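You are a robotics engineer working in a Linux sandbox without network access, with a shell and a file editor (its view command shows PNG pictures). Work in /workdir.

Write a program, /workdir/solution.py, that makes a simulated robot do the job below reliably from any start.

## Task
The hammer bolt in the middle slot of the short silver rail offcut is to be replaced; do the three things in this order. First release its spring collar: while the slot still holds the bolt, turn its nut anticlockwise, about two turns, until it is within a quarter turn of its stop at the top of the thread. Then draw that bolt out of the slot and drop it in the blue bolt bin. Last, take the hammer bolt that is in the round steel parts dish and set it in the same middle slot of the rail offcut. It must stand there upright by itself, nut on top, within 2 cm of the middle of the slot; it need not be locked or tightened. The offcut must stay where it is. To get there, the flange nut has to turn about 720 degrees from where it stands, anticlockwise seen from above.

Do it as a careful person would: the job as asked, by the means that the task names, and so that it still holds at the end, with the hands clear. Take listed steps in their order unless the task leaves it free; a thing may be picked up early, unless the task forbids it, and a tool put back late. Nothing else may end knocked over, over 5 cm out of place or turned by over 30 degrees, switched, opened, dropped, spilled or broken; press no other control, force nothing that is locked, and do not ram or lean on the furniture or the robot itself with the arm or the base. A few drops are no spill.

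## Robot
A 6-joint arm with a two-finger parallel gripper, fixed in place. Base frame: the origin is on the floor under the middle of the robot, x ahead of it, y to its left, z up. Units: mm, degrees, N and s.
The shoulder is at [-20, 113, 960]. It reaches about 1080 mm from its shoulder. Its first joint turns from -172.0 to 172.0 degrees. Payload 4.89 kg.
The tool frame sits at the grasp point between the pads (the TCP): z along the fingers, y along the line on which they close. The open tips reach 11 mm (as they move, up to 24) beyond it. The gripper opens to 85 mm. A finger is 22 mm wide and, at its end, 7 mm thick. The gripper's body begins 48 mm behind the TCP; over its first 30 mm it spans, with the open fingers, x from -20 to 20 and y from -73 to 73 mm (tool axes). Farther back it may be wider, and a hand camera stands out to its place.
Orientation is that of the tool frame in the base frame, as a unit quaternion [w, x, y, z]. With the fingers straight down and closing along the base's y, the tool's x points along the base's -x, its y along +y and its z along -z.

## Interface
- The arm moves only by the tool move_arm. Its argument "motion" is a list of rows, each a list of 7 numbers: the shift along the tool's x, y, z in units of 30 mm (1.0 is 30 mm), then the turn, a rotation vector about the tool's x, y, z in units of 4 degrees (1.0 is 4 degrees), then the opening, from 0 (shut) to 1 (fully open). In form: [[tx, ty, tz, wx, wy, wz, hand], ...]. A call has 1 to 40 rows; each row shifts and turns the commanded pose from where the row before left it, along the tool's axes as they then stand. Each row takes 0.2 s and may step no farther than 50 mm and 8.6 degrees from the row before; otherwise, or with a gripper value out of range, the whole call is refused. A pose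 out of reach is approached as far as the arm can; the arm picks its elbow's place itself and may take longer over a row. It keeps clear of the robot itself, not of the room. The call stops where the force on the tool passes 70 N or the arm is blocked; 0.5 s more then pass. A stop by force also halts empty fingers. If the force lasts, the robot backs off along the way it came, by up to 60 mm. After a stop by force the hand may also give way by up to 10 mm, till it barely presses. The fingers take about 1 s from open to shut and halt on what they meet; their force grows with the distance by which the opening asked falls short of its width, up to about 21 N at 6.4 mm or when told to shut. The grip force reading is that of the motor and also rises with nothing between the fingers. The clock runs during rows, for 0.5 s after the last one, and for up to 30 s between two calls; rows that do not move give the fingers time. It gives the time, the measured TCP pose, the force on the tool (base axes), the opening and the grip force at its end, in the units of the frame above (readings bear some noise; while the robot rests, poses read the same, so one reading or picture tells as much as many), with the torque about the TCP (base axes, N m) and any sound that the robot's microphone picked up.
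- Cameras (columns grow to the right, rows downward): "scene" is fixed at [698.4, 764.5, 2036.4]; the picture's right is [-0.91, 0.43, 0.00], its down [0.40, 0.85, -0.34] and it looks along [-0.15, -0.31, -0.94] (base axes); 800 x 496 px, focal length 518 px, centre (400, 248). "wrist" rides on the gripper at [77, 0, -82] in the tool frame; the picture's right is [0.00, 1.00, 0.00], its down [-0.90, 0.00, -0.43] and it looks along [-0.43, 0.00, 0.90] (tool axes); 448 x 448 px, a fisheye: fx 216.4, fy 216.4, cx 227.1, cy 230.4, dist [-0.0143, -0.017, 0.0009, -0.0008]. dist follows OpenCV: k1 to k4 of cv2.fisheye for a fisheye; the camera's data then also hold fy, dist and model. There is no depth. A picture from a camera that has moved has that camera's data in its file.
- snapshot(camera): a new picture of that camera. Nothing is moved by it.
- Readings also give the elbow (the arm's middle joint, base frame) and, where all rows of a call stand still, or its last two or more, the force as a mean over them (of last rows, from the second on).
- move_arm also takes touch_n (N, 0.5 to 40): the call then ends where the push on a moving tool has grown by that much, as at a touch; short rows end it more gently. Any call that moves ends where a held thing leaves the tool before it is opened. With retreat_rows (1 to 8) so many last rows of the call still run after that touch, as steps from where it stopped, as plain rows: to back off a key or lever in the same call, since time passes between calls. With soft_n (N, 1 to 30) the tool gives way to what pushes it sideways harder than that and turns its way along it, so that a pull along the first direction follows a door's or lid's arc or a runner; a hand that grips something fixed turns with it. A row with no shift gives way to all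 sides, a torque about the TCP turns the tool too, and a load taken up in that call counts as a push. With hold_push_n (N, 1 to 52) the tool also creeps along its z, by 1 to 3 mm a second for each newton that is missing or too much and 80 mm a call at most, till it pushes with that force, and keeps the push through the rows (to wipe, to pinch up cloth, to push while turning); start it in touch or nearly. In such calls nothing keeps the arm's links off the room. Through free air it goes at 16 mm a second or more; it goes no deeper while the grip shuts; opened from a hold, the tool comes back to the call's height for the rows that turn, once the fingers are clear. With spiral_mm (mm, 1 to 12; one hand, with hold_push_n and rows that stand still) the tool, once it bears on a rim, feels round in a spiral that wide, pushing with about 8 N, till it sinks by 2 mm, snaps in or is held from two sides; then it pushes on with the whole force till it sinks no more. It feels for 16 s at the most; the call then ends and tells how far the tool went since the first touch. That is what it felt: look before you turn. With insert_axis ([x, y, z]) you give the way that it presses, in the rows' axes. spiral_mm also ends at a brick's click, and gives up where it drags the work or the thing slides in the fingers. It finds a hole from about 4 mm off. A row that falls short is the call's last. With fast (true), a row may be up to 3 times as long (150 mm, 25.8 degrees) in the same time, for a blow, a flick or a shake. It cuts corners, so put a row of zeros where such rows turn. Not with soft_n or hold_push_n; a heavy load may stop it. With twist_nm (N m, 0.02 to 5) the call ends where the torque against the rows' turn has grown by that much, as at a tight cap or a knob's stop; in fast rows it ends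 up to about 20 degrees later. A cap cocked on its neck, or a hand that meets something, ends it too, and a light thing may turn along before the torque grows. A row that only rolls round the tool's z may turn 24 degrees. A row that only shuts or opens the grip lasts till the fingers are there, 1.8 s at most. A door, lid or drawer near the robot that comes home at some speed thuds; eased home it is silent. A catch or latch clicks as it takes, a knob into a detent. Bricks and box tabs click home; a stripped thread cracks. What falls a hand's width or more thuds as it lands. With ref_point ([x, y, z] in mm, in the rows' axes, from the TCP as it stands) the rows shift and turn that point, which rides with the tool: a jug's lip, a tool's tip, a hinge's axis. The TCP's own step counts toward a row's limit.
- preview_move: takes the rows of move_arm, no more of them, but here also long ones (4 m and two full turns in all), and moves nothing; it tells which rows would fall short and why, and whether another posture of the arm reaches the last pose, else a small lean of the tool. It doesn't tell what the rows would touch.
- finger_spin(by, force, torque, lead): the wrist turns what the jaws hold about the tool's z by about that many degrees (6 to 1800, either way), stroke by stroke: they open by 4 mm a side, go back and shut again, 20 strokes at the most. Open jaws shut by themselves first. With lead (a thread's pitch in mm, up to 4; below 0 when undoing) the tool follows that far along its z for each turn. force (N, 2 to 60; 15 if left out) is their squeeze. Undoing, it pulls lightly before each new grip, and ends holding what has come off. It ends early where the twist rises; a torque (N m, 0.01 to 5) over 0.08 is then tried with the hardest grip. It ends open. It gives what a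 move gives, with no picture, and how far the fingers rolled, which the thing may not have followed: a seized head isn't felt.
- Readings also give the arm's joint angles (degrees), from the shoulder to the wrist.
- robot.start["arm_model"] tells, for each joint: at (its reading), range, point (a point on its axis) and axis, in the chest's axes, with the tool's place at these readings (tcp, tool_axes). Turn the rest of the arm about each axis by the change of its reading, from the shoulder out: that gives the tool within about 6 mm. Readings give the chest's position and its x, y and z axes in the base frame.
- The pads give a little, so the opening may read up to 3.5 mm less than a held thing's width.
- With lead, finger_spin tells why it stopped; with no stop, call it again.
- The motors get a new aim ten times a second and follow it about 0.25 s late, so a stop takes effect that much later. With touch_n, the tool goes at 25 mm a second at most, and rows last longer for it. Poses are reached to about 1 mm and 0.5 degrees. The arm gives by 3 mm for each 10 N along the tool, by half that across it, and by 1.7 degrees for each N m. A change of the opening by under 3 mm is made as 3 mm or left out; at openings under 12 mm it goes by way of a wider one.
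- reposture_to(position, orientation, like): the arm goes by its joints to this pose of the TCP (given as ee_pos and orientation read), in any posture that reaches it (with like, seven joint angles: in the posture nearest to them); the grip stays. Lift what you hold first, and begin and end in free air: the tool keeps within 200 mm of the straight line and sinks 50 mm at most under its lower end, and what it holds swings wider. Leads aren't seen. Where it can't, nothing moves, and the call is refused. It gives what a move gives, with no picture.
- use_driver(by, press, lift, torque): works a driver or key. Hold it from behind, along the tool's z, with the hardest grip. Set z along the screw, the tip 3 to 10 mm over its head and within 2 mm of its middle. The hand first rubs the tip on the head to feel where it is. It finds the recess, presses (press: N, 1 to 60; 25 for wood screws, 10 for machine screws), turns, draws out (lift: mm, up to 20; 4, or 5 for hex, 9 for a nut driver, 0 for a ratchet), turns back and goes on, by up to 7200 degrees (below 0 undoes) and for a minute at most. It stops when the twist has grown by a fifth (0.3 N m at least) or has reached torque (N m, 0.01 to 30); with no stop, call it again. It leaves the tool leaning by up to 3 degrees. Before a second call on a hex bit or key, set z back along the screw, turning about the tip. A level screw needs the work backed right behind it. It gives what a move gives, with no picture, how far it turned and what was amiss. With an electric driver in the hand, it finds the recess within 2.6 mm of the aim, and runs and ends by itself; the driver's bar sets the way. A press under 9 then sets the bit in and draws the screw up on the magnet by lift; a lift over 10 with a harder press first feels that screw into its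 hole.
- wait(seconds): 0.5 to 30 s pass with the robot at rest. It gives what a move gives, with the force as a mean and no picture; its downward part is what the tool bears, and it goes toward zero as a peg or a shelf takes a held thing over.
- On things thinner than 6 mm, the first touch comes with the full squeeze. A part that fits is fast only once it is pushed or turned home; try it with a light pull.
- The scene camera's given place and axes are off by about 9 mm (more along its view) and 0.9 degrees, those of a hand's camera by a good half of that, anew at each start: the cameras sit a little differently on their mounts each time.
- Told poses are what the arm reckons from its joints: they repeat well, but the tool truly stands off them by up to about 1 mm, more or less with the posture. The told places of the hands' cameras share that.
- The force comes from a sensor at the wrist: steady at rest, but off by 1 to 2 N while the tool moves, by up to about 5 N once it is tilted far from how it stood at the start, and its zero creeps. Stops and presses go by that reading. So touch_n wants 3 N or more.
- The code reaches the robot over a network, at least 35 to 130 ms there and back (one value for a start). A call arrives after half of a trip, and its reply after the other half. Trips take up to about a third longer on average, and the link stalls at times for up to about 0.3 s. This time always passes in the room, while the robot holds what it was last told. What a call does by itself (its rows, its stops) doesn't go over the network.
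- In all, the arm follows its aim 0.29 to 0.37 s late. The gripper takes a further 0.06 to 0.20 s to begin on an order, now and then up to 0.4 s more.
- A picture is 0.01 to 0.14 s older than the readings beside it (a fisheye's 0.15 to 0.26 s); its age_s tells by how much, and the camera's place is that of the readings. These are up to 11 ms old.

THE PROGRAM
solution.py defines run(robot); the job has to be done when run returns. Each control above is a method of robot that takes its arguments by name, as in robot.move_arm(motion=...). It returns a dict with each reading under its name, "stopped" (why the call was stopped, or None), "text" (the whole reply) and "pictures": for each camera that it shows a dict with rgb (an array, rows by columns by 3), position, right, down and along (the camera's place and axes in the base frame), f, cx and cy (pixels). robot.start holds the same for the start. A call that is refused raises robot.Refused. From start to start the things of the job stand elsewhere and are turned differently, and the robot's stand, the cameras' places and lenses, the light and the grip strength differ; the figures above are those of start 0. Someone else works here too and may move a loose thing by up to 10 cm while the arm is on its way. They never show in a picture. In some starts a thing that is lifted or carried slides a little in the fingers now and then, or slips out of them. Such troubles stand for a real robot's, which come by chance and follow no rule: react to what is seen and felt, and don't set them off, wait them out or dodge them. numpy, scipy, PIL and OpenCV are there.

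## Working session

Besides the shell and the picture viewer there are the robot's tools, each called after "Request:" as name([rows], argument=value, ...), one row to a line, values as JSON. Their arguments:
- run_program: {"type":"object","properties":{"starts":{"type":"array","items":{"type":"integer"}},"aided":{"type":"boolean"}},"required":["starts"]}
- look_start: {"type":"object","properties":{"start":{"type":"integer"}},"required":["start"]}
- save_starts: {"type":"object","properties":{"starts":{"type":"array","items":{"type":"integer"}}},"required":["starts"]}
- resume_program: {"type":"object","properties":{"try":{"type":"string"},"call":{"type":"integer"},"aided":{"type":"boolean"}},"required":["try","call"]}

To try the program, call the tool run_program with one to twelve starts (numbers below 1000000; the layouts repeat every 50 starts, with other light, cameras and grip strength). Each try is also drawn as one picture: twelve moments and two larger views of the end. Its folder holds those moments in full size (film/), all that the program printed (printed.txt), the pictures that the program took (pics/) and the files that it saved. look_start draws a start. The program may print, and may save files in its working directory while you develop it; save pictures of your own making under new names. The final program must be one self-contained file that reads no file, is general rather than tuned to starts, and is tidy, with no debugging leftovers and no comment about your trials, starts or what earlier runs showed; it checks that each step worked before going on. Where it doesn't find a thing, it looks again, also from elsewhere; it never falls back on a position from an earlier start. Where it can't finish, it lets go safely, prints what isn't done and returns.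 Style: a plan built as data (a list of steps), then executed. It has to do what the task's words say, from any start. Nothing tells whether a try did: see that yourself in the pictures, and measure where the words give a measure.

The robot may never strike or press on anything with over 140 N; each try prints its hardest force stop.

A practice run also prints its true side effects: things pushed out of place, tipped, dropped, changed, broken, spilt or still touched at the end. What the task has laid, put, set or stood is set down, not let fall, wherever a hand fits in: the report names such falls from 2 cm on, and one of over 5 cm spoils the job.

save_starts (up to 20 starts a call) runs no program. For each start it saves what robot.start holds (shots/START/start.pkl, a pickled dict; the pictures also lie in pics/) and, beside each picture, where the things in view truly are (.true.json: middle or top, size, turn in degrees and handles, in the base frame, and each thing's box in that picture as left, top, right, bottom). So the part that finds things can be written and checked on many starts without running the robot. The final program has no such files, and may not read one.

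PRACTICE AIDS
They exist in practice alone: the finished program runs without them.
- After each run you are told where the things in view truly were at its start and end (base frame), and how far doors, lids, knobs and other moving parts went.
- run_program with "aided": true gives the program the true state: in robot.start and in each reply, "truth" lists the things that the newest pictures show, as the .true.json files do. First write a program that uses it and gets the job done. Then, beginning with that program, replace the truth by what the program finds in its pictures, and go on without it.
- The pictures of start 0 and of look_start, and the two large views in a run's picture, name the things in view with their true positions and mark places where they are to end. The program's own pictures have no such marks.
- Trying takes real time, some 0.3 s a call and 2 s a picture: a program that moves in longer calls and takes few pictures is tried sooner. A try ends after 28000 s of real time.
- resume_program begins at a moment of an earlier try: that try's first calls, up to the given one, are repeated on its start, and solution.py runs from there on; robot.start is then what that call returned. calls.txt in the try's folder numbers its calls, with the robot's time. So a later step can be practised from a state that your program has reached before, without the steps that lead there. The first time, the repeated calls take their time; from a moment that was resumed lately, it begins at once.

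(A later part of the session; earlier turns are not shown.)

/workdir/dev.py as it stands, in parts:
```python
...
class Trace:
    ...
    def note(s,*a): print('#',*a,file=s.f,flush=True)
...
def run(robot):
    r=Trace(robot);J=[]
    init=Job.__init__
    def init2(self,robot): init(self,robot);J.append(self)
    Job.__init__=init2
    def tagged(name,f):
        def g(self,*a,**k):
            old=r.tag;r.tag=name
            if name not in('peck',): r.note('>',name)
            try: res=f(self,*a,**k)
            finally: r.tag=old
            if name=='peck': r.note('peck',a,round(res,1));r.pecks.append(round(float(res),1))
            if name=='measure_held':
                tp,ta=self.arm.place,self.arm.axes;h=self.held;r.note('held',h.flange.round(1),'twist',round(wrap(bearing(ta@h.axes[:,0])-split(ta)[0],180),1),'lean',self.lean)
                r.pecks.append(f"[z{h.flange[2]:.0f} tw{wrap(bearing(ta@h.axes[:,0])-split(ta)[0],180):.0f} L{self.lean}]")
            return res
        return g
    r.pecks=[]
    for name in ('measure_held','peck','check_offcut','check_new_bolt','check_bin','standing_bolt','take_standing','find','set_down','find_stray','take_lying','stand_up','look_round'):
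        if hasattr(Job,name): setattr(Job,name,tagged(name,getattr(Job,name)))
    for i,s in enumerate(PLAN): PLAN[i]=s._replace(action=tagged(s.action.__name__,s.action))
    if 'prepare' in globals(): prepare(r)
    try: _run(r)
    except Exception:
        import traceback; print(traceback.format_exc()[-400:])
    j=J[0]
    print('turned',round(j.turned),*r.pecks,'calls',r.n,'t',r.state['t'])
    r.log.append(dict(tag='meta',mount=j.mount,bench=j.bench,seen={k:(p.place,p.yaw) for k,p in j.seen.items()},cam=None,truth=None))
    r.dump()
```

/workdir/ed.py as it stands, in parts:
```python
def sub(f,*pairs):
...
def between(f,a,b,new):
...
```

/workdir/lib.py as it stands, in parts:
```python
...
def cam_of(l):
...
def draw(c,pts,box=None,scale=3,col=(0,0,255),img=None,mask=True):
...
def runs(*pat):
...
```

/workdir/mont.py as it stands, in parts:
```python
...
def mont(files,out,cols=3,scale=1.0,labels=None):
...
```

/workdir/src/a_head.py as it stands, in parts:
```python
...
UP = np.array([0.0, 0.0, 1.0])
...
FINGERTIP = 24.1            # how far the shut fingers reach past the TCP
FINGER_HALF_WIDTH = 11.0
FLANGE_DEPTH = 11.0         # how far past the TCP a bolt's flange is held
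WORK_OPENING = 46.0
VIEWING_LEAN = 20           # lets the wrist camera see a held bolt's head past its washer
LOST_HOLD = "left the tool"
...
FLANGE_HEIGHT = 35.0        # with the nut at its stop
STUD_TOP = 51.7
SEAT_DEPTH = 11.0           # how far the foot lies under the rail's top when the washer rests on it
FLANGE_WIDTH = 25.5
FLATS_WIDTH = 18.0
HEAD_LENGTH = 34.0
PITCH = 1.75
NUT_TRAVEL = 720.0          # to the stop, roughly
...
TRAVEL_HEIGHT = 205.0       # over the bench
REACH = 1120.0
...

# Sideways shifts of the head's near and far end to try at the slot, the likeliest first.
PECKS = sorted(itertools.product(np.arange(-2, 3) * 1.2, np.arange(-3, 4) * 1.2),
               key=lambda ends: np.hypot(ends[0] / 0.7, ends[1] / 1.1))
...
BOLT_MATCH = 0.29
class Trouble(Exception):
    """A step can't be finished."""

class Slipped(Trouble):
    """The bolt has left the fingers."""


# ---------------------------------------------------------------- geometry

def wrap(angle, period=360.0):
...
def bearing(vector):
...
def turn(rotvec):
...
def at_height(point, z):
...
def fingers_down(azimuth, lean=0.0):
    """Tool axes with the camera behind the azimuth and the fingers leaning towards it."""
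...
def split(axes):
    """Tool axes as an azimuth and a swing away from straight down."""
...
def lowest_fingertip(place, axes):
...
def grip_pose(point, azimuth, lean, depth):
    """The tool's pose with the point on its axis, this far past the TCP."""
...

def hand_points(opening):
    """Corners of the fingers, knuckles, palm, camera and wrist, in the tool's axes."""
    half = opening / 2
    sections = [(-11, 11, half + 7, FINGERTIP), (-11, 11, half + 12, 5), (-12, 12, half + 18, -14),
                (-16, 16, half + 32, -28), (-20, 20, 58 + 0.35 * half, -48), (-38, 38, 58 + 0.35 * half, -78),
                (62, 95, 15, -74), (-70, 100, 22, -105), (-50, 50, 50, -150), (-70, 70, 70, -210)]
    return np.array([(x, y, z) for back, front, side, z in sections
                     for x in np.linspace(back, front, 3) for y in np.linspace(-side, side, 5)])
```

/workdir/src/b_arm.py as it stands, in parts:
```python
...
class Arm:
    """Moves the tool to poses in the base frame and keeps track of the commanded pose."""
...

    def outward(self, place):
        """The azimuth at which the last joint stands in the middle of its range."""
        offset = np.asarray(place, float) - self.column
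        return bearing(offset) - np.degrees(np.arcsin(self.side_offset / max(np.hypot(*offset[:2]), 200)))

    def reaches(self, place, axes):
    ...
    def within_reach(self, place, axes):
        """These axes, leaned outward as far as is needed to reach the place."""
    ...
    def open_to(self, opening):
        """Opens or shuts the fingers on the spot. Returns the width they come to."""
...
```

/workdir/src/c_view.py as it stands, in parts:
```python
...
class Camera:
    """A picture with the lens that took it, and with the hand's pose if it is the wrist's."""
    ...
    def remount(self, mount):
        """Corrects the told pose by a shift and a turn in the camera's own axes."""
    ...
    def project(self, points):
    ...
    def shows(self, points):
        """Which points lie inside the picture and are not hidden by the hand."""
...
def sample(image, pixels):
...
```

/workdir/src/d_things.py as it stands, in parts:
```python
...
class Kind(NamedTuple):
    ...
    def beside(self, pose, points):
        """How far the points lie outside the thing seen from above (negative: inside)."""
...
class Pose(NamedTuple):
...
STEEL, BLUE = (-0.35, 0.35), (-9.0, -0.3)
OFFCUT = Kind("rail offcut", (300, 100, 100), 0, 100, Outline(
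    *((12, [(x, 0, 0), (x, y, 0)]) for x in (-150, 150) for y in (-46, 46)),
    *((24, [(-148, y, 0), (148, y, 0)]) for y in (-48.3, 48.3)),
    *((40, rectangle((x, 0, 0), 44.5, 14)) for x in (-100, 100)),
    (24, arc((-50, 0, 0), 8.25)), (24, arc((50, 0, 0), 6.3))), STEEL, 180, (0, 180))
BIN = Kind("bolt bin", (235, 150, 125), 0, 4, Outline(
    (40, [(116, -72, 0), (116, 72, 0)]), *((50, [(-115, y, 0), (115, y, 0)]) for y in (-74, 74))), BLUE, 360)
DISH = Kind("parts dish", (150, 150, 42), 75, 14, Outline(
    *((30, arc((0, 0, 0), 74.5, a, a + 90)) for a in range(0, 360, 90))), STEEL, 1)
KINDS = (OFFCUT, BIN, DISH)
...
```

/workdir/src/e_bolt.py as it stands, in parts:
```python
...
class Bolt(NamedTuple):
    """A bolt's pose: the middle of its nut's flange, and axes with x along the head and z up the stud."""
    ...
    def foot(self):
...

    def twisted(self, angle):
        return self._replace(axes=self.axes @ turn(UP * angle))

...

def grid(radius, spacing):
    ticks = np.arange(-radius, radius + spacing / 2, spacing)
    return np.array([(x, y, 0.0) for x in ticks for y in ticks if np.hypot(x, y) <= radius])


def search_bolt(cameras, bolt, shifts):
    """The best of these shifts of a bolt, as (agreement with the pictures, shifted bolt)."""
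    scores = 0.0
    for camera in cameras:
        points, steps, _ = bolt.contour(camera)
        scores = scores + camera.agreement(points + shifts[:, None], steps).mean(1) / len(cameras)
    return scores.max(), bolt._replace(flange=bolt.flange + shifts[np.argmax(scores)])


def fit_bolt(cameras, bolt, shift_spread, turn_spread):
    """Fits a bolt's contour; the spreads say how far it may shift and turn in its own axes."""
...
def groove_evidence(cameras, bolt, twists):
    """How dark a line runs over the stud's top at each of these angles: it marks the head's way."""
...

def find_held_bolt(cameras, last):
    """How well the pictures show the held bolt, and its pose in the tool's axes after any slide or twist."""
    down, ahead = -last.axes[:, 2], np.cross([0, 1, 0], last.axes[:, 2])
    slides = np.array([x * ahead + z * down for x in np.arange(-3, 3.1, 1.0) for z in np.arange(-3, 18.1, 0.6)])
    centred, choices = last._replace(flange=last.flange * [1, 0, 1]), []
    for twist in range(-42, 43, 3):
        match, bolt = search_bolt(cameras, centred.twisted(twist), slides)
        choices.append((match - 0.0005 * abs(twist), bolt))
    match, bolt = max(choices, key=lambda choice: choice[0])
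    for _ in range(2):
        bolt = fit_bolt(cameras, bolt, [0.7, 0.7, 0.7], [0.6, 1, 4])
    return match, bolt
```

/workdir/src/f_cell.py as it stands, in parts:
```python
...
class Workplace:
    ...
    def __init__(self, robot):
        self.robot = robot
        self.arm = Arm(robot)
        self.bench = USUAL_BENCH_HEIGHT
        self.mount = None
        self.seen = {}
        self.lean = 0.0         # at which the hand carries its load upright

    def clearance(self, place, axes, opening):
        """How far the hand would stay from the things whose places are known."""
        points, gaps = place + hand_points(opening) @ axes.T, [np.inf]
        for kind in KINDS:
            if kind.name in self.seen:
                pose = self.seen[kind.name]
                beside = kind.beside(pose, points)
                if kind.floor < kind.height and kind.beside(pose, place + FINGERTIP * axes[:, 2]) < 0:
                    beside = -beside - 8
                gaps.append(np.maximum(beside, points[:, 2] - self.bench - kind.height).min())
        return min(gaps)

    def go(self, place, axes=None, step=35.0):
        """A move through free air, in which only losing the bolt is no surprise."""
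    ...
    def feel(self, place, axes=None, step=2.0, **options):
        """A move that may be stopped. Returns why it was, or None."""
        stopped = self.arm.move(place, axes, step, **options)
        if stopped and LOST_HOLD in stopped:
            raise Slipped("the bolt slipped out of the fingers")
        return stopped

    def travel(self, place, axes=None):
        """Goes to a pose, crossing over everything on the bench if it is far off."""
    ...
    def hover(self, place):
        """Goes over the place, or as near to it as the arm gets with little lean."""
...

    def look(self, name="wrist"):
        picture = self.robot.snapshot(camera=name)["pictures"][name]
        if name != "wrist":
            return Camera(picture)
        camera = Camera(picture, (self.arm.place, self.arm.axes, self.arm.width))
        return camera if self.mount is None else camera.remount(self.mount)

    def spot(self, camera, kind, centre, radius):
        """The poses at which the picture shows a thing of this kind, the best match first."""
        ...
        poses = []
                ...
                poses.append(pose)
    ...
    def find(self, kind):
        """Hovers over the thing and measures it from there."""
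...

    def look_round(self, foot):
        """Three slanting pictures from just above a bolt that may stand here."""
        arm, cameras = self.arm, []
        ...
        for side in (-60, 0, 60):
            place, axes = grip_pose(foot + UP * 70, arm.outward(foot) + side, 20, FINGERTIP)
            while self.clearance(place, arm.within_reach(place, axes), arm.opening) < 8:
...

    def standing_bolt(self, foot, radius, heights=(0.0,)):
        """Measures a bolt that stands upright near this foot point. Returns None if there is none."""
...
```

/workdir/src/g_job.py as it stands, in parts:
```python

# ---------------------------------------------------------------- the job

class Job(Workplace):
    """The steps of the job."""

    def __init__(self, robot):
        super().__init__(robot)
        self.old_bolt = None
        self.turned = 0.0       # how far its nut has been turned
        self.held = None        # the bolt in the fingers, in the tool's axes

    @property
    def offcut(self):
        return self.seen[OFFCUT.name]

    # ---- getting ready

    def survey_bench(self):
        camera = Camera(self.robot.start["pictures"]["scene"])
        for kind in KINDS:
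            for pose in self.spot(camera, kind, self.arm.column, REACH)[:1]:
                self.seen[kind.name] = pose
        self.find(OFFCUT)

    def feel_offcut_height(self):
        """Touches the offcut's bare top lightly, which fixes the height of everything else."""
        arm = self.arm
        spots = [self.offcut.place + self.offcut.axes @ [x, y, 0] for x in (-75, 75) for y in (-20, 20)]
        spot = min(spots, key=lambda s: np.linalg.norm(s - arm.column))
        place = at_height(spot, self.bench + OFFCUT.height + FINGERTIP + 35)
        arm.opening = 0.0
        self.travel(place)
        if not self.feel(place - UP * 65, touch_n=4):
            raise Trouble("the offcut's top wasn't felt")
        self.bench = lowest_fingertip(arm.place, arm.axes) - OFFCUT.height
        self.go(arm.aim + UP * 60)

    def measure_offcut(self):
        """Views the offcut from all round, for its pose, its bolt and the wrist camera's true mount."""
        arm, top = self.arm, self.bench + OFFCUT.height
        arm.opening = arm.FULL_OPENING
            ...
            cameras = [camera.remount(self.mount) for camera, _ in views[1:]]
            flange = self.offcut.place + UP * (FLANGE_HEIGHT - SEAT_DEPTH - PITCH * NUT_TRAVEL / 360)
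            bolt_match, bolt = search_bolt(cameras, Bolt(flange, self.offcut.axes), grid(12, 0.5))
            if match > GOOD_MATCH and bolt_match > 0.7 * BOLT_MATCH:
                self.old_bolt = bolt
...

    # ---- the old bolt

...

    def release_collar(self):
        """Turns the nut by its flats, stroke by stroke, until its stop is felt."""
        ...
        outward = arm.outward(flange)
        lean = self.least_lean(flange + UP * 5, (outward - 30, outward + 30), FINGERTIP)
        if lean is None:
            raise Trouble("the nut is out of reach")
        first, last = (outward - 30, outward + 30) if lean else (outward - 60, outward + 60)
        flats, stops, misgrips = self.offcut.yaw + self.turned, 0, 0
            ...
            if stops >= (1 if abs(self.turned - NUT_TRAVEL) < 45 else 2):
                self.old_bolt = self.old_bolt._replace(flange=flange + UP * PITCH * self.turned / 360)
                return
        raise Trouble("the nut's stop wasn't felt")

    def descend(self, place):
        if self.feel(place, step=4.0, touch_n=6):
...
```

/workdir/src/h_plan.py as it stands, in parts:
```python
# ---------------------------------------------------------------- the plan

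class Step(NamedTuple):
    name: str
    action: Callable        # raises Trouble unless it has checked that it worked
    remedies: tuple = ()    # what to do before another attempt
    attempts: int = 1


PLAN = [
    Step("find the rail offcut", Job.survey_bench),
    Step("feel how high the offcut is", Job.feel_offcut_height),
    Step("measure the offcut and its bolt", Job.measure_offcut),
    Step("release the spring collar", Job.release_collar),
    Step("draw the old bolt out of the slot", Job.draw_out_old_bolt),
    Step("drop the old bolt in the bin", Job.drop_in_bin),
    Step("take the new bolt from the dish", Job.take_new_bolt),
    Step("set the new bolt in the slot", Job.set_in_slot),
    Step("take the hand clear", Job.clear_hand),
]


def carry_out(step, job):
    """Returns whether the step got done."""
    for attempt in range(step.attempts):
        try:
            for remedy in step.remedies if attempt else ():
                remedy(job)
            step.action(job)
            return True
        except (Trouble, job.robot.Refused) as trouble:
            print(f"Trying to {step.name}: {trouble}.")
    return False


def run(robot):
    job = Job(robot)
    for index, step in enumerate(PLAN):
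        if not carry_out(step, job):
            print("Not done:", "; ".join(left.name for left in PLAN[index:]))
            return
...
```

```bash
cd /workdir && cp -r src src_v1 && python - <<'E'
from ed import *
sub('src/a_head.py',
("FLANGE_DEPTH = 11.0         # how far past the TCP a bolt's flange is held\n",""),
("STUD_TOP = 51.7\n","STUD_TOP = 51.7\nFREE_SHANK = 16.3           # how far under the flange the fingertips stay clear of the washer\nLYING_TILT = 103.0          # it lies on the rims of its washer and its flange\n"),
("def hand_points","""def flange_grip(flange, azimuth, lean, under=FREE_SHANK):
    \"\"\"The tool's pose with a flange on its axis and the lowest fingertip this far under it.\"\"\"
    axes = fingers_down(azimuth, lean)
    return grip_pose(flange, azimuth, lean, (under + lowest_fingertip(np.zeros(3), axes)) / axes[2, 2])


def hand_points"""))
sub('src/e_bolt.py',('''    def twisted(self, angle):''','''    def shifted(self, shift):
        return self._replace(flange=self.flange + shift)

    def in_tool_axes(self, place, axes):
        return Bolt((self.flange - place) @ axes, axes.T @ self.axes)

    def twisted(self, angle):'''),
("bolt._replace(flange=bolt.flange + shifts[np.argmax(scores)])","bolt.shifted(shifts[np.argmax(scores)])"),
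("def grid(",'''def standing(ground, yaw=0.0):
    return Bolt(ground + UP * FLANGE_HEIGHT, turn(UP * yaw))


def lying(ground, yaw):
    """A bolt on its side with its flange over this point and its stud pointing along the yaw."""
    return Bolt(ground + UP * FLANGE_WIDTH / 2, turn(UP * yaw) @ turn([0, LYING_TILT, 0]))


def grid('''),
("def find_held_bolt",'''def measure_bolt(cameras, guesses, radius):
    """The bolt that the pictures show within the radius of one of the guesses, or None."""
    match, bolt = max((search_bolt(cameras, guess, grid(radius, 1.5)) for guess in guesses), key=lambda f: f[0])
    if match < BOLT_MATCH:
        return None
    if bolt.tilt > 45:
        return fit_bolt(cameras, bolt, [1.5] * 3, [4, 1, 0.01])
    bolt = fit_bolt(cameras, bolt, [1.5] * 3, [0.3, 0.3, 0.01])
    twists = np.arange(0, 180, 3)
    bolt = bolt.twisted(twists[np.argmax(groove_evidence(cameras, bolt, twists))])
    return fit_bolt(cameras, bolt, [1.5] * 3, [0.5, 0.5, 3])


def find_held_bolt'''))
between('src/f_cell.py',"    def standing_bolt",None,'''    def inspect(self, guesses, radius):
        """Looks closely for a bolt that is posed like one of the guesses. Returns it, or None."""
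        centre = at_height(guesses[0].flange, self.surface(guesses[0].flange))
        bolt = measure_bolt(self.look_round(centre), guesses, radius)
        if bolt is not None and np.linalg.norm((bolt.flange - centre)[:2]) > 12:
            return measure_bolt(self.look_round(at_height(bolt.flange, centre[2])), [bolt], 6)
        return bolt

    def changes(self, near):
        """Places round a point that look different now from the starting pose, the likeliest first."""
        self.arm.opening = self.arm.FULL_OPENING
        self.travel(*self.first_hand[:2])
        ticks = np.arange(-400, 401, 4.0)
        ground = near + np.stack(np.broadcast_arrays(ticks, ticks[:, None], 0.0), -1)
        ground[..., 2] = self.surface(ground) + FLANGE_WIDTH / 2
        change = 0.0
        for name in ("scene", "wrist"):
            before, now = self.camera(self.robot.start, name, self.first_hand), self.look(name)
            shown = before.shows(ground) & now.shows(ground)
            if shown.any():
                gap = sample(now.tones, now.project(ground)) - sample(before.tones, before.project(ground))
                gap = abs(gap - np.median(gap[shown], axis=0)).max(-1) * shown
                change = np.maximum(change, cv2.GaussianBlur(cv2.medianBlur(gap, 5), (0, 0), 3))
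        peaks = (change == ndimage.maximum_filter(change, 15)) & (change > 0.1)
        remoteness = np.linalg.norm((ground[peaks] - near)[:, :2], axis=1) + 150
        return ground[peaks][np.argsort(remoteness / change[peaks])]
''')
between('src/f_cell.py',"    def look(self","    def spot",'''    def camera(self, reply, name, hand):
        if name != "wrist":
            return Camera(reply["pictures"][name])
        camera = Camera(reply["pictures"][name], hand)
        return camera if self.mount is None else camera.remount(self.mount)

    def look(self, name="wrist"):
        return self.camera(self.robot.snapshot(camera=name), name, self.arm.hand)

''')
sub('src/f_cell.py',("        self.bench = USUAL","        self.first_hand = self.arm.hand\n        self.bench = USUAL"),
("    def clearance(self",'''    def within(self, kind, points):
        """Which of the points lie over a thing of this kind, as far as its place is known."""
        return kind.name in self.seen and kind.beside(self.seen[kind.name], points) < 0

    def surface(self, points):
        """The height of what a bolt would rest on at these points."""
        return self.bench + sum(kind.floor * self.within(kind, points) for kind in KINDS)

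    def clearance(self'''),
("kind.floor < kind.height and kind.beside(pose, place + FINGERTIP * axes[:, 2]) < 0:","kind.floor < kind.height and self.within(kind, place + FINGERTIP * axes[:, 2]):"),
('''        if stopped and LOST_HOLD in stopped:
            raise Slipped(''','''        if stopped and LOST_HOLD in stopped:
            raise Trouble('''),
('''    def look_round(self, foot):
        """Three slanting pictures from just above a bolt that may stand here."""''','''    def look_round(self, ground):
        """Three slanting pictures from just above a bolt that may be here."""'''),
("grip_pose(foot + UP * 70, arm.outward(foot) + side","grip_pose(ground + UP * 70, arm.outward(ground) + side"))
between('src/a_head.py',"class Slipped","# ------","")
sub('src/b_arm.py',("    def outward(self",'''    @property
    def hand(self):
        return self.place, self.axes, self.width

    def outward(self'''))
s=open('src/g_job.py').read()
rel=s[s.index("    def release_collar"):s.index("    def descend")]
open('src/g_job.py','w').write('''

# ---------------------------------------------------------------- the job

class Job(Workplace):
    """The actions of the job and the checks that go with them."""

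    def __init__(self, robot):
        super().__init__(robot)
        self.old_bolt = None
        self.turned = 0.0       # how far its nut has been turned
        self.stop_felt = False
        self.held = None        # the bolt that is carried, in the tool's axes
        self.left_at = None     # where the bolt being worked on was last

    @property
    def offcut(self):
        return self.seen[OFFCUT.name]

    # ---- handling a bolt

    def holds_bolt(self):
        return self.held is not None and self.arm.width > 6

    def check_hold(self):
        if not self.holds_bolt():
            raise Trouble("the bolt slipped out of the fingers")

    def descend(self, place):
        if self.feel(place, step=4.0, touch_n=6):
            raise Trouble("the open fingers met something")

    def grip_flange(self, bolt, place, axes):
        """Lowers the open fingers to this pose from just above it and shuts them on the bolt's flange."""
        self.left_at = bolt.flange
        self.arm.opening = WORK_OPENING
        self.travel(place + UP * 40, axes)
        self.descend(place)
        if abs(self.arm.open_to(0.0) - FLANGE_WIDTH) > 3:
            raise Trouble("the fingers missed the bolt's flange")

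    def pick_up(self, bolt, place, axes, shakes=((0, 0),)):
        """Grips a bolt and lifts it. Where it catches, tries again shifted across the slot and twisted."""
        self.grip_flange(bolt, place, axes)
        for side, twist in shakes:
            start = place + side * self.offcut.axes[:, 1]
            self.go(start, turn(UP * twist) @ axes)
            if not self.feel(start + UP * 28, step=3.0, touch_n=10):
                self.held = bolt.in_tool_axes(place, axes)
                return self.check_hold()
        raise Trouble("the bolt doesn't come free")

    def pose_for(self, bolt):
        """The tool's pose that brings the held bolt into this pose."""
        axes = bolt.axes @ self.held.axes.T
        return bolt.flange - axes @ self.held.flange, axes

    def set_down(self, bolt):
        """Lowers the held bolt into this pose until it touches, and lets it go."""
        place, axes = self.pose_for(bolt)
        self.travel(place + UP * 40, axes)
        self.go(place + UP * 18)
        if not self.feel(place - UP * 8, step=1.5, touch_n=5):
            raise Trouble("the bolt doesn't touch down")
        self.let_go()

    def let_go(self):
        """Opens the fingers round a bolt that has touched down, and rises clear of it."""
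        arm = self.arm
        self.go(arm.aim + UP * 0.7)
        arm.open_to(WORK_OPENING)
        self.left_at, self.held, self.lean = arm.place + arm.axes @ self.held.flange, None, 0.0
        self.go(arm.aim + UP * 40, arm.within_reach(arm.aim + UP * 40, arm.aim_axes), step=10.0)

    def bare_spots(self):
        """Points on the offcut's top with no hole near them, the nearest to the robot first."""
        spots = [self.offcut.place + self.offcut.axes @ [x, y, 0] for x in (-75, 75) for y in (-25, 25)]
        return sorted(spots, key=lambda spot: np.linalg.norm(spot - self.arm.column))

    # ---- getting ready

    def survey_bench(self):
        camera = self.camera(self.robot.start, "scene", None)
        for kind in KINDS:
            for pose in self.spot(camera, kind, self.arm.column, REACH)[:1]:
                self.seen[kind.name] = pose

    def feel_offcut_height(self):
        """Touches the offcut's bare top lightly, which fixes the height of everything else."""
        arm = self.arm
        self.find(OFFCUT)
        place = at_height(self.bare_spots()[0], self.bench + OFFCUT.height + FINGERTIP + 35)
        arm.opening = 0.0
        self.travel(place)
        if not self.feel(place - UP * 65, touch_n=4):
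            raise Trouble("the offcut's top wasn't felt")
        self.bench = lowest_fingertip(arm.place, arm.axes) - OFFCUT.height
        self.go(arm.aim + UP * 60)

'''+s[s.index("    def measure_offcut"):s.index("    # ---- the old bolt")].replace('''            flange = self.offcut.place + UP * (FLANGE_HEIGHT - SEAT_DEPTH - PITCH * NUT_TRAVEL / 360)
            bolt_match, bolt = search_bolt(cameras, Bolt(flange, self.offcut.axes), grid(12, 0.5))
''','''            sunk = SEAT_DEPTH + PITCH * NUT_TRAVEL / 360
            bolt_match, bolt = search_bolt(cameras, standing(self.offcut.place - UP * sunk, self.offcut.yaw),
                                           grid(12, 0.5))
''')+'''    def knows_old_bolt(self):
        return self.old_bolt is not None

    # ---- the old bolt

    def least_lean(self, point, azimuths):
        """The least lean with which the fingertips get to this point and 30 mm above it."""
        for lean in range(0, 42, 2):
            if all(self.arm.reaches(*grip_pose(point + UP * 30, azimuth, lean, FINGERTIP)) for azimuth in azimuths):
                return lean
        raise Trouble("the old bolt is out of reach")

'''+rel.replace('''self.least_lean(flange + UP * 5, (outward - 30, outward + 30), FINGERTIP)
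        if lean is None:
            raise Trouble("the nut is out of reach")
''','''self.least_lean(flange + UP * 5, (outward - 30, outward + 30))
''').replace('''                self.old_bolt = self.old_bolt._replace(flange=flange + UP * PITCH * self.turned / 360)
''','''                self.old_bolt = self.old_bolt._replace(flange=flange + UP * PITCH * self.turned / 360)
                self.stop_felt = True
''')+'''    def nut_at_stop(self):
        return self.stop_felt

    def draw_out_old_bolt(self):
        """Takes the bolt by its flange and lifts it, easing its head through the slot."""
        bolt, outward = self.old_bolt, self.arm.outward(self.old_bolt.flange)
        lean = self.least_lean(bolt.flange, [outward])
        self.pick_up(bolt, *flange_grip(bolt.flange, outward, lean), SHAKES)

    def drop_in_bin(self):
        """Lets the bolt go inside the bin, as low down as the hand safely gets."""
        arm, pose, choices = self.arm, self.find(BIN), []
        for offset in itertools.product((-30, 0, 20, 50), (-20, 0, 20), [0]):
            for height in range(60, 200, 5):
                place = at_height(pose.place + pose.axes @ offset, self.bench + height)
                axes = arm.within_reach(place + UP * 40, fingers_down(arm.outward(place)))
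                if self.clearance(place, axes, WORK_OPENING) > 10:
                    choices.append((height + 0.2 * np.linalg.norm(np.subtract(offset, (20, 0, 0))), place, axes))
                    break
        if not choices:
            raise Trouble("the hand doesn't get into the bin")
        _, place, axes = min(choices, key=lambda choice: choice[0])
        above = at_height(place, self.bench + TRAVEL_HEIGHT)
        self.travel(above, arm.within_reach(above, axes))
        self.check_hold()
        self.feel(place, axes, step=5.0, touch_n=6)
        self.let_go()
        self.go(above, arm.within_reach(above, axes))

    def bolt_in_bin(self):
        """Looks for the steel of a bolt against the bin's blue floor."""
        if self.holds_bolt():
            return False
        arm, pose = self.arm, self.find(BIN)
        floor = at_height(pose.place, self.bench + 15) + grid(130, 3)
        floor = floor[BIN.beside(pose, floor) < -8]
        for side in (0, 70, -70):
            self.travel(arm.aim, arm.within_reach(arm.aim, fingers_down(arm.outward(arm.aim) + side)))
            camera = self.look()
            at_rim = floor + (camera.place - floor) * (pose.place - floor)[:, 2:] / (camera.place - floor)[:, 2:]
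            in_view = camera.shows(floor) & (BIN.beside(pose, at_rim) < -4)
            steel = sample(camera.warmth, camera.project(floor[None]))[0] > BLUE[1]
            if np.sum(steel & in_view) > 30:
                return True
        return False

    # ---- the new bolt

    def take_new_bolt(self):
        self.left_at = at_height(self.find(DISH).place, self.bench + DISH.floor)
        bolt = self.inspect([standing(self.left_at)], 45)
        if bolt is None:
            raise Trouble("no bolt stands in the dish")
        self.take_for_slot(bolt)

    def take_for_slot(self, bolt):
        """Picks up a standing bolt in a grip that shows its head to the camera and reaches the slot."""
        arm, slot, grips = self.arm, self.offcut.place + UP * (FLANGE_HEIGHT + 20), []
        for lean, twist, half_turn in itertools.product(range(0, 41, 4), range(-40, 41, 5), (0, 180)):
            azimuth = bearing(bolt.axes[:, 0]) - twist + half_turn
            roll = abs(wrap(azimuth - arm.outward(bolt.flange)))
            grips.append((0.5 * abs(lean - VIEWING_LEAN) + abs(twist) + 0.05 * roll, roll, azimuth, lean, twist))
        for _, roll, azimuth, lean, twist in sorted(grips):
            place, axes = flange_grip(bolt.flange, azimuth, lean)
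            at_slot = arm.outward(slot) + wrap(self.offcut.yaw - twist - arm.outward(slot), 180)
            if (roll < 140 and arm.reaches(place + UP * 40, axes) and self.clearance(place, axes, WORK_OPENING) > 4
                    and all(arm.reaches(*flange_grip(slot, at_slot + more, lean)) for more in (-8, 8))):
                self.lean = lean
                return self.pick_up(Bolt(bolt.flange, turn(UP * (azimuth + twist))), place, axes, SHAKES)
        raise Trouble("no grip on the new bolt reaches the slot")

    def pose_over_slot(self, shift, twist=0.0):
        """The tool's pose with the held bolt upright, its head along the slot, its foot shifted from there."""
        poses = [self.pose_for(standing(self.offcut.place + shift, self.offcut.yaw + twist + half_turn))
                 for half_turn in (0, 180)]
        return min(poses, key=lambda pose: abs(wrap(split(pose[1])[0] - self.arm.outward(self.offcut.place))))

    def follow_offcut(self):
        """Looks whether the offcut still stands as it was measured, and takes its new pose if not."""
        before = self.offcut
        now = self.find(OFFCUT)
        unmoved = np.linalg.norm(now.place - before.place) < 3 and abs(wrap(now.yaw - before.yaw, 180)) < 1.5
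        self.seen[OFFCUT.name] = before if unmoved else now._replace(place=at_height(now.place, before.place[2]))

    def measure_held(self):
        """Sees how the bolt sits in the fingers now, against two different backgrounds."""
        arm, offcut, cameras = self.arm, self.offcut, []
        across = offcut.axes[:, 1] * np.sign(offcut.axes[:, 1] @ (arm.column - offcut.place))
        for side in (90, 28):
            place, axes = self.pose_over_slot(side * across + UP * 50)
            self.travel(place, arm.within_reach(place, axes))
            self.check_hold()
            cameras.append(self.look().in_tool_axes())
        match, held = find_held_bolt(cameras, self.held)
        if match < BOLT_MATCH:
            raise Trouble("the bolt can't be made out in the fingers")
        self.held = held

    def peck(self, near, far):
        """Lowers the bolt at the slot until it touches. Returns how far its foot got under the rail's top."""
        arm = self.arm
        place, axes = self.pose_over_slot(0.0, np.degrees((far - near) / HEAD_LENGTH))
        place = place + axes @ self.held.axes[:, 1] * (near + far) / 2
        self.go(at_height(place, min(arm.aim[2], place[2] + 25)), axes)
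        if not self.feel(place - UP * (SEAT_DEPTH + 8), step=1.5, touch_n=4):
            raise Trouble("the bolt meets nothing at the slot")
        return self.offcut.place[2] - (arm.place + arm.axes @ self.held.foot)[2]

    def set_in_slot(self):
        """Lowers the head into the slot; where it lands on the edge, lifts and tries a little aside."""
        self.follow_offcut()
        for count in (5, 9, 15, 27):
            self.measure_held()
            for near, far in PECKS[:count]:
                depth = self.peck(near, far)
                if depth > 0.4 * SEAT_DEPTH:
                    return self.let_go()
                self.go(self.arm.aim + UP * (SEAT_DEPTH + 3), step=7.0)
                if depth < -2:      # it touched early, so it has slid in the fingers
                    break
        raise Trouble("the head doesn't find its way into the slot")

    def new_bolt_seated(self):
        if self.holds_bolt():
            return False
        seat = self.offcut.place - UP * SEAT_DEPTH
        bolt = self.inspect([standing(seat + UP * rise) for rise in np.linspace(0, SEAT_DEPTH, 6)], 20)
        return bolt is not None and bolt.foot[2] < seat[2] + 4 and np.linalg.norm(bolt.foot - seat) < 15

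    # ---- a bolt that has slipped out

    def find_stray(self, is_other):
        """Searches where the bolt was last, then wherever the bench has changed."""
        def places():
            yield self.left_at
            yield from self.changes(self.left_at)[:6]

        for place in places():
            if self.within(BIN, place) or not self.arm.reaches(place + UP * 80, fingers_down(0)):
                continue
            ground = at_height(place, self.surface(place))
            bolt = self.inspect([standing(ground), standing(ground - UP * SEAT_DEPTH),
                                 *(lying(ground, yaw) for yaw in range(0, 360, 10))], 30)
            if bolt is not None and not is_other(bolt):
                return bolt
        raise Trouble("the bolt that slipped out is nowhere to be seen")

    def take_lying(self, bolt):
        """Picks a bolt up from its side, straight from above."""
        arm, yaw = self.arm, bearing(bolt.axes[:, 2])
        bolt = lying(at_height(bolt.flange, self.surface(bolt.flange)), yaw)
        azimuths = [a for a in (yaw, yaw + 180) if abs(wrap(a - arm.outward(bolt.flange))) < 150]
        place, axes = max((flange_grip(bolt.flange, azimuth, 0, FLANGE_WIDTH / 2 - 2.5) for azimuth in azimuths),
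                          key=lambda pose: self.clearance(pose[0] + UP * 5, pose[1], WORK_OPENING))
        if self.clearance(place + UP * 5, axes, WORK_OPENING) < 0:
            raise Trouble("the hand doesn't get at the bolt where it lies")
        self.pick_up(bolt, place, axes)

    def stand_up(self):
        """Lays the held bolt on the offcut, takes it again at a slant, and tips it onto its foot."""
        arm = self.arm
        for spot, roll in itertools.product(self.bare_spots(), (100, -100, 120, -120)):
            yaw = arm.outward(spot) + roll
            flat = lying(spot, yaw)
            place, axes = grip_pose(flat.flange, yaw, -LYING_TILT / 2, FINGERTIP - 9)
            place = place + 5.5 * axes[:, 0]
            if arm.reaches(place + UP * 40, axes) and self.clearance(place, axes, WORK_OPENING) > 0:
                self.set_down(flat)
                self.pick_up(flat, place, axes)
                self.set_down(standing(spot, arm.outward(spot) - np.copysign(50, roll)))
                return
        raise Trouble("there is no room to stand the bolt up")

    def retrieve_old_bolt(self):
        if not self.holds_bolt():
            self.old_bolt = self.find_stray(lambda bolt: bolt.tilt < 45 and self.within(DISH, bolt.foot))
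            if self.old_bolt.tilt > 45:
                return self.take_lying(self.old_bolt)
            self.draw_out_old_bolt()

    def retrieve_new_bolt(self):
        for _ in range(3):
            if self.holds_bolt():
                return
            bolt = self.find_stray(lambda bolt: False)
            if bolt.tilt > 45:
                self.take_lying(bolt)
                self.stand_up()
            else:
                self.take_for_slot(bolt)
        self.check_hold()

    # ---- getting clear

    def back_off(self):
        """After trouble: opens the fingers unless they carry a bolt, and rises."""
        arm = self.arm
        if not self.holds_bolt():
            self.left_at = self.left_at if self.held is None else arm.place
            self.held, self.lean = None, 0.0
            arm.open_to(WORK_OPENING)
        above = at_height(arm.aim, max(arm.aim[2], self.bench + TRAVEL_HEIGHT))
        self.go(above, arm.within_reach(above, arm.aim_axes))

    def put_aside(self):
        """Sets a bolt that is still held down on the offcut's top."""
        if self.holds_bolt():
            spot, carried = self.bare_spots()[0], self.arm.axes @ self.held.axes
            upright = carried[2, 2] > 0.7
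            self.set_down(standing(spot, bearing(carried[:, 0])) if upright else lying(spot, bearing(carried[:, 2])))

    def clear_hand(self):
        self.hover(at_height(self.arm.aim, self.bench + 300))

    def hand_is_clear(self):
        return self.arm.place[2] > self.bench + TRAVEL_HEIGHT


''')
sub('src/a_head.py',("# Sideways shifts of","""# Shifts across the slot and twists with which a bolt that catches is lifted again.
SHAKES = [(0, 0), (0, -3), (0.8, -3), (-0.8, -3), (0, -7), (1.5, 0), (-1.5, 0), (0, 4)]
# Sideways shifts of"""))
open('src/h_plan.py','w').write('''# ---------------------------------------------------------------- the plan

class Step(NamedTuple):
    name: str
    actions: list
    check: Callable
    retry: list = None      # the actions of further attempts, where they differ


PLAN = [
    Step("find and measure the offcut and its bolt",
         [Job.survey_bench, Job.feel_offcut_height, Job.measure_offcut], Job.knows_old_bolt),
    Step("release the spring collar",
         [Job.release_collar], Job.nut_at_stop, retry=[Job.measure_offcut, Job.release_collar]),
    Step("draw the old bolt out of the slot",
         [Job.draw_out_old_bolt], Job.holds_bolt, retry=[Job.retrieve_old_bolt]),
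    Step("drop the old bolt in the bin",
         [Job.drop_in_bin], Job.bolt_in_bin, retry=[Job.retrieve_old_bolt, Job.drop_in_bin]),
    Step("take the new bolt from the dish",
         [Job.take_new_bolt], Job.holds_bolt, retry=[Job.retrieve_new_bolt]),
    Step("set the new bolt in the middle slot",
         [Job.set_in_slot], Job.new_bolt_seated, retry=[Job.retrieve_new_bolt, Job.set_in_slot]),
    Step("take the hand clear",
         [Job.clear_hand], Job.hand_is_clear),
]
RETRIES = 3


def attempt(job, actions, then=()):
    """Runs the actions and returns what the last one gives; after trouble, runs the others instead."""
    try:
        return [action(job) for action in actions][-1]
    except (Trouble, job.robot.Refused) as trouble:
        print(f"Trouble: {trouble}.")
        for action in then:
            attempt(job, [action])
        return None


def carry_out(job, step):
    """Returns whether the step's check bears out that it is done."""
    for actions in [step.actions] + [step.retry or step.actions] * RETRIES:
        attempt(job, actions, then=[Job.back_off])
        if attempt(job, [step.check], then=[Job.back_off]):
            return True
    return False


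def run(robot):
    job = Job(robot)
    for index, step in enumerate(PLAN):
        if not carry_out(job, step):
            attempt(job, [Job.put_aside, Job.clear_hand], then=[Job.back_off])
            print("Not done:", "; ".join(left.name for left in PLAN[index:]) + ".")
            return
    print("The bolt is replaced.")
''')
sub('dev.py',("('measure_held','peck','check_offcut','check_new_bolt','check_bin','standing_bolt','take_standing','find','set_down','find_stray','take_lying','stand_up','look_round')","('measure_held','peck','follow_offcut','take_for_slot','find','set_down','find_stray','take_lying','stand_up','inspect','changes','pick_up')"),
("s._replace(action=tagged(s.action.__name__,s.action))","s._replace(actions=[tagged(a.__name__,a) for a in s.actions],check=tagged(s.check.__name__,s.check),retry=s.retry and [tagged(a.__name__,a) for a in s.retry])"),
("            if name=='measure_held':","            if name=='inspect': r.note('inspect',a[0][0].flange.round(),res and (res.flange.round(1),round(res.tilt),round(bearing(res.axes[:,2 if res.tilt>45 else 0]))))\n            if name=='changes': r.note('changes',a[0].round(),res[:8].round().tolist())\n            if name=='measure_held':"),
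("prepare(r)\n","prepare(r,J)\n"))
sub('dev.py',("    if 'prepare' in globals(): prepare(r,J)\n","    if 'prepare' in globals(): prepare(r,J)\n    r.log.append(dict(tag='start',cam='scene',pic=robot.start['pictures']['scene'],state=r.state,truth=r.truth));r.log.append(dict(tag='start',cam='wrist',pic=robot.start['pictures']['wrist'],state=r.state,truth=r.truth))\n"))
open('drop.py','w').write('''
def prepare(r,J):
    # test rig only: opens the fingers part-way through a carrying move
    rng=np.random.default_rng(int(abs(r.start['ee_pos'][0]*10+r.start['ee_pos'][1]*10))+SEED)
    todo=dict(old=DROP_OLD,new=DROP_NEW);follow=Arm._follow
    def f(self,way,**o):
        j=J[0];key='new' if j.lean else 'old'
        if j.held is not None and todo[key] and np.linalg.norm((way[-1][0]-self.aim)[:2])>100:
            todo[key]=0;k=int(rng.uniform(0.05,0.9)*len(way))+1
            follow(self,way[:k],**o);self.open_to(40);r.wait(seconds=1.5);self.open_to(0);r.note('DROPPED',key,self.place)
            return 'the held thing left the tool'
        return follow(self,way,**o)
    Arm._follow=f
SEED,DROP_OLD,DROP_NEW=0,1,1
''')
E
./build.sh dev.py drop.py && python -c "
from lib import *
for L in (0,20,36):
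  p,a=flange_grip(np.zeros(3),30,L);print(L,(-p@a).round(1),lowest_fingertip(p,a))"
```

```text
0 [0.  0.  7.8] -16.3
20 [-0.  -0.  10.8] -16.3
36 [-0.  -0.  11.9] -16.3
```

Request:
run_program(starts=[0,2,3], aided=true)

```text
start 0: the program ran to its end; ended at 478 s after 175 calls; force stops 0; side effects: none; picture: runs/017_start0/film.png
truly, at the start (base frame, mm): flange nut middle [376.0, 723.0, 975.0], turned to 720.0 degrees (shut 0.0, open 3703.0); hammer bolt middle [376.0, 723.0, 965.0], turned 125.0 degrees; bolt bin middle [878.0, 432.0, 912.0], turned -64.0 degrees; rail offcut middle [376.0, 723.0, 900.0], turned 125.0 degrees
truly, at the end (base frame, mm): flange nut middle [624.0, 491.0, 862.0], turned to 0.0 degrees (shut 0.0, open 3703.0); hammer bolt middle [637.0, 495.0, 865.0], turned 108.0 degrees; bolt bin middle [878.0, 432.0, 912.0], turned -64.0 degrees; rail offcut middle [376.0, 723.0, 900.0], turned 125.0 degrees; sprung washer middle [648.0, 498.0, 867.0], slid to -0.0 (shut 0.0, open 18.0); ring spanner middle [753.0, 646.0, 854.0], turned 12.0 degrees; marker pen middle [740.0, 730.0, 859.0], turned 25.0 degrees
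truly, parts that move: flange nut turns from 0 (shut) to 3703 (open) degrees: 720 at the start, 0 to 720 on the way, 0 at the end; flange nut turns from 0 (shut) to 3703 (open) degrees: 720 at the start, 720 to 720 on the way, 720 at the end; sprung washer slides from 0 (shut) to 18 (open) mm: -0 at the start, -0 to -0 on the way, -0 at the end; flange nut turns from 0 (shut) to 3703 (open) degrees: 0 at the start, 0 to 0 on the way, 0 at the end; flange nut turns from 0 (shut) to 3703 (open) degrees: 720 at the start, 720 to 720 on the way, 720 at the end; flange nut turns from 0 (shut) to 3703 (open) degrees: 611.3 at the start, 611.2 to 611.3 on the way, 611.2 at the end; flange nut turns from 0 (shut) to 3703 (open) degrees: 491.5 at the start, 491.4 to 491.5 on the way, 491.4 at the end; flange nut turns from 0 (shut) to 3703 (open) degrees: 371.7 at the start, 371.7 to 371.7 on the way, 371.7 at the end
Trouble: the bolt slipped out of the fingers.
Trouble: the bolt that slipped out is nowhere to be seen.
Trouble: the bolt that slipped out is nowhere to be seen.
Trouble: the bolt that slipped out is nowhere to be seen.
Not done: drop the old bolt in the bin; take the new bolt from the dish; set the new bolt in the middle slot; take the hand clear.
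turned 727 calls 175 t 477.8

start 2: the program ran to its end; ended at 553 s after 207 calls; force stops 0; side effects: none; picture: runs/017_start2/film.png
truly, at the start (base frame, mm): flange nut middle [280.0, 691.0, 975.0], turned to 720.0 degrees (shut 0.0, open 3703.0); hammer bolt middle [280.0, 691.0, 965.0], turned 128.0 degrees; bolt bin middle [705.0, 491.0, 912.0], turned -90.0 degrees; rail offcut middle [280.0, 691.0, 900.0], turned 128.0 degrees
truly, at the end (base frame, mm): flange nut middle [372.0, 728.0, 862.0], turned to -0.0 degrees (shut 0.0, open 3703.0); hammer bolt middle [385.0, 727.0, 865.0], turned -96.0 degrees; bolt bin middle [705.0, 491.0, 912.0], turned -90.0 degrees; hammer bolt middle [420.0, 440.0, 890.0], turned 0.0 degrees; rail offcut middle [280.0, 691.0, 900.0], turned 128.0 degrees; ring spanner middle [753.0, 646.0, 854.0], turned 12.0 degrees; marker pen middle [740.0, 730.0, 859.0], turned 25.0 degrees; flange nut middle [420.0, 440.0, 904.0], turned to 0.0 degrees (shut 0.0, open 3703.0); sprung washer middle [420.0, 440.0, 878.0], slid to -0.0 (shut 0.0, open 18.0); steel parts dish middle [420.0, 440.0, 871.0], turned 0.0 degrees
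truly, parts that move: flange nut turns from 0 (shut) to 3703 (open) degrees: 720 at the start, -0 to 720 on the way, -0 at the end; flange nut turns from 0 (shut) to 3703 (open) degrees: 720 at the start, 720 to 720 on the way, 720 at the end; sprung washer slides from 0 (shut) to 18 (open) mm: -0 at the start, -0 to -0 on the way, -0 at the end; flange nut turns from 0 (shut) to 3703 (open) degrees: 0 at the start, 0 to 0 on the way, 0 at the end; flange nut turns from 0 (shut) to 3703 (open) degrees: 720 at the start, 720 to 720 on the way, 720 at the end; flange nut turns from 0 (shut) to 3703 (open) degrees: 607.8 at the start, 607.3 to 607.8 on the way, 607.3 at the end; flange nut turns from 0 (shut) to 3703 (open) degrees: 607.1 at the start, 607.1 to 607.1 on the way, 607.1 at the end; flange nut turns from 0 (shut) to 3703 (open) degrees: 487.6 at the start, 369 to 487.6 on the way, 369 at the end
Trouble: the bolt slipped out of the fingers.
Trouble: the bolt that slipped out is nowhere to be seen.
Trouble: the bolt that slipped out is nowhere to be seen.
Trouble: the bolt that slipped out is nowhere to be seen.
Not done: drop the old bolt in the bin; take the new bolt from the dish; set the new bolt in the middle slot; take the hand clear.
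turned 726 calls 207 t 552.5

start 3: the program ran to its end; ended at 480 s after 200 calls; force stops 0; side effects: bolt was dropped, not set down; picture: runs/017_start3/film.png
truly, at the start (base frame, mm): flange nut middle [320.0, 661.0, 975.0], turned to 720.0 degrees (shut 0.0, open 3703.0); hammer bolt middle [320.0, 661.0, 965.0], turned 17.0 degrees; bolt bin middle [842.0, 470.0, 912.0], turned 78.0 degrees; hammer bolt middle [370.0, 440.0, 890.0], turned 0.0 degrees; rail offcut middle [320.0, 661.0, 900.0], turned 17.0 degrees; flange nut middle [370.0, 440.0, 904.0], turned to 0.0 degrees (shut 0.0, open 3703.0)
truly, at the end (base frame, mm): flange nut middle [478.0, 593.0, 890.0], turned to 0.0 degrees (shut 0.0, open 3703.0); hammer bolt middle [478.0, 593.0, 876.0], turned 36.0 degrees; bolt bin middle [842.0, 470.0, 912.0], turned 78.0 degrees; hammer bolt middle [289.0, 583.0, 865.0], turned -141.0 degrees; rail offcut middle [320.0, 661.0, 900.0], turned 17.0 degrees; sprung washer middle [280.0, 577.0, 868.0], slid to -0.0 (shut 0.0, open 18.0); flange nut middle [301.0, 590.0, 862.0], turned to 0.0 degrees (shut 0.0, open 3703.0); sprung washer middle [478.0, 593.0, 864.0], slid to -0.0 (shut 0.0, open 18.0); steel parts dish middle [370.0, 440.0, 871.0], turned 0.0 degrees
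truly, parts that move: flange nut turns from 0 (shut) to 3703 (open) degrees: 720 at the start, 720 to 720 on the way, 720 at the end; flange nut turns from 0 (shut) to 3703 (open) degrees: 0 at the start, 0 to 0 on the way, 0 at the end; sprung washer slides from 0 (shut) to 18 (open) mm: -0 at the start, -0 to -0 on the way, -0 at the end; flange nut turns from 0 (shut) to 3703 (open) degrees: 720 at the start, 720 to 720 on the way, 720 at the end; flange nut turns from 0 (shut) to 3703 (open) degrees: 623.1 at the start, 623 to 623.1 on the way, 623 at the end; flange nut turns from 0 (shut) to 3703 (open) degrees: 502.4 at the start, 383.2 to 502.4 on the way, 383.2 at the end; flange nut turns from 0 (shut) to 3703 (open) degrees: 263 at the start, 143.1 to 263 on the way, 143.1 at the end; flange nut turns from 0 (shut) to 3703 (open) degrees: 143.1 at the start, 23.1 to 143.1 on the way, 23.1 at the end
Trouble: the bolt slipped out of the fingers.
Trouble: the bolt slipped out of the fingers.
Trouble: the hand doesn't get at the bolt where it lies.
Trouble: the hand doesn't get at the bolt where it lies.
Trouble: the hand doesn't get at the bolt where it lies.
Not done: set the new bolt in the middle slot; take the hand clear.
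turned 726 calls 200 t 479.5
```

```bash
cd /workdir && for s in 0 2 3; do grep -E "DROPPED|# inspect|# changes" runs/017_start$s/trace.txt | cut -c1-220 | head -7; echo; done; cat > t28.py <<'E'
from lib import *
ims=[]
for name,L,m in runs('017_start3'):
    F=[i for i,l in enumerate(L) if l['tag']=='bolt_in_bin'];print(F)
    l=L[F[-1]];c=cam_of(l).remount(m['mount']);pose=Pose(*m['seen']['bolt bin']);print(pose)
    floor = at_height(pose.place, m['bench'] + 15) + grid(130, 3);floor = floor[BIN.beside(pose, floor) < -8]
    at_rim = floor + (c.place - floor) * (pose.place - floor)[:, 2:] / (c.place - floor)[:, 2:]
    iv = c.shows(floor) & (BIN.beside(pose, at_rim) < -4);st=sample(c.warmth, c.project(floor[None]))[0] > BLUE[1]
    print((iv&st).sum());ims.append(draw(c,floor[iv&st],scale=1.2))
for name,L,m in runs('017_start0','017_start2'):
    V=[l for l in L if l['tag']=='inspect'];ims.append(draw(cam_of(V[4]),None,scale=1.2))
mont(ims,'v/a.png',3)
E
python t28.py
```

```text
# DROPPED old [ 692.8  512.4 1109.7]
# changes [ 693.  512. 1110.] [[629.0, 500.0, 862.0], [421.0, 796.0, 862.0], [373.0, 724.0, 962.0]]
# inspect [629. 500. 885.] None
# inspect [421. 796. 885.] None
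# inspect [373. 724. 985.] None
# changes [ 693.  512. 1110.] [[629.0, 500.0, 862.0], [421.0, 796.0, 862.0], [373.0, 724.0, 962.0]]
# inspect [629. 500. 885.] None

# DROPPED old [ 428.8  621.4 1081. ]
# inspect [429. 621. 885.] None
# changes [ 429.  621. 1081.] [[409.0, 717.0, 863.0], [301.0, 677.0, 963.0], [285.0, 805.0, 863.0]]
# inspect [409. 717. 885.] None
# inspect [301. 677. 985.] None
# inspect [285. 805. 885.] None
# inspect [429. 621. 885.] None

# DROPPED old [ 475.4  593.3 1079.9]
# inspect [371. 442. 899.] (array([369.3, 440.5, 897.5]), 0, 12)
# DROPPED new [ 350.6  514.7 1072.7]
# inspect [319. 661. 974.] None
# inspect [351. 515. 885.] None
# changes [ 351.  515. 1073.] [[291.0, 575.0, 862.0], [379.0, 439.0, 876.0], [475.0, 595.0, 862.0], [415.0, 495.0, 876.0], [327.0, 651.0, 962.0], [343.0, 747.0, 862.0]]
# inspect [291. 575. 885.] (array([296.5, 587.4, 862.5]), 103, 32)

[8, 9, 10]
Pose(place=array([842.09514548, 472.19203711, 972.82045949]), yaw=np.float64(168.7586284832523))
44
```

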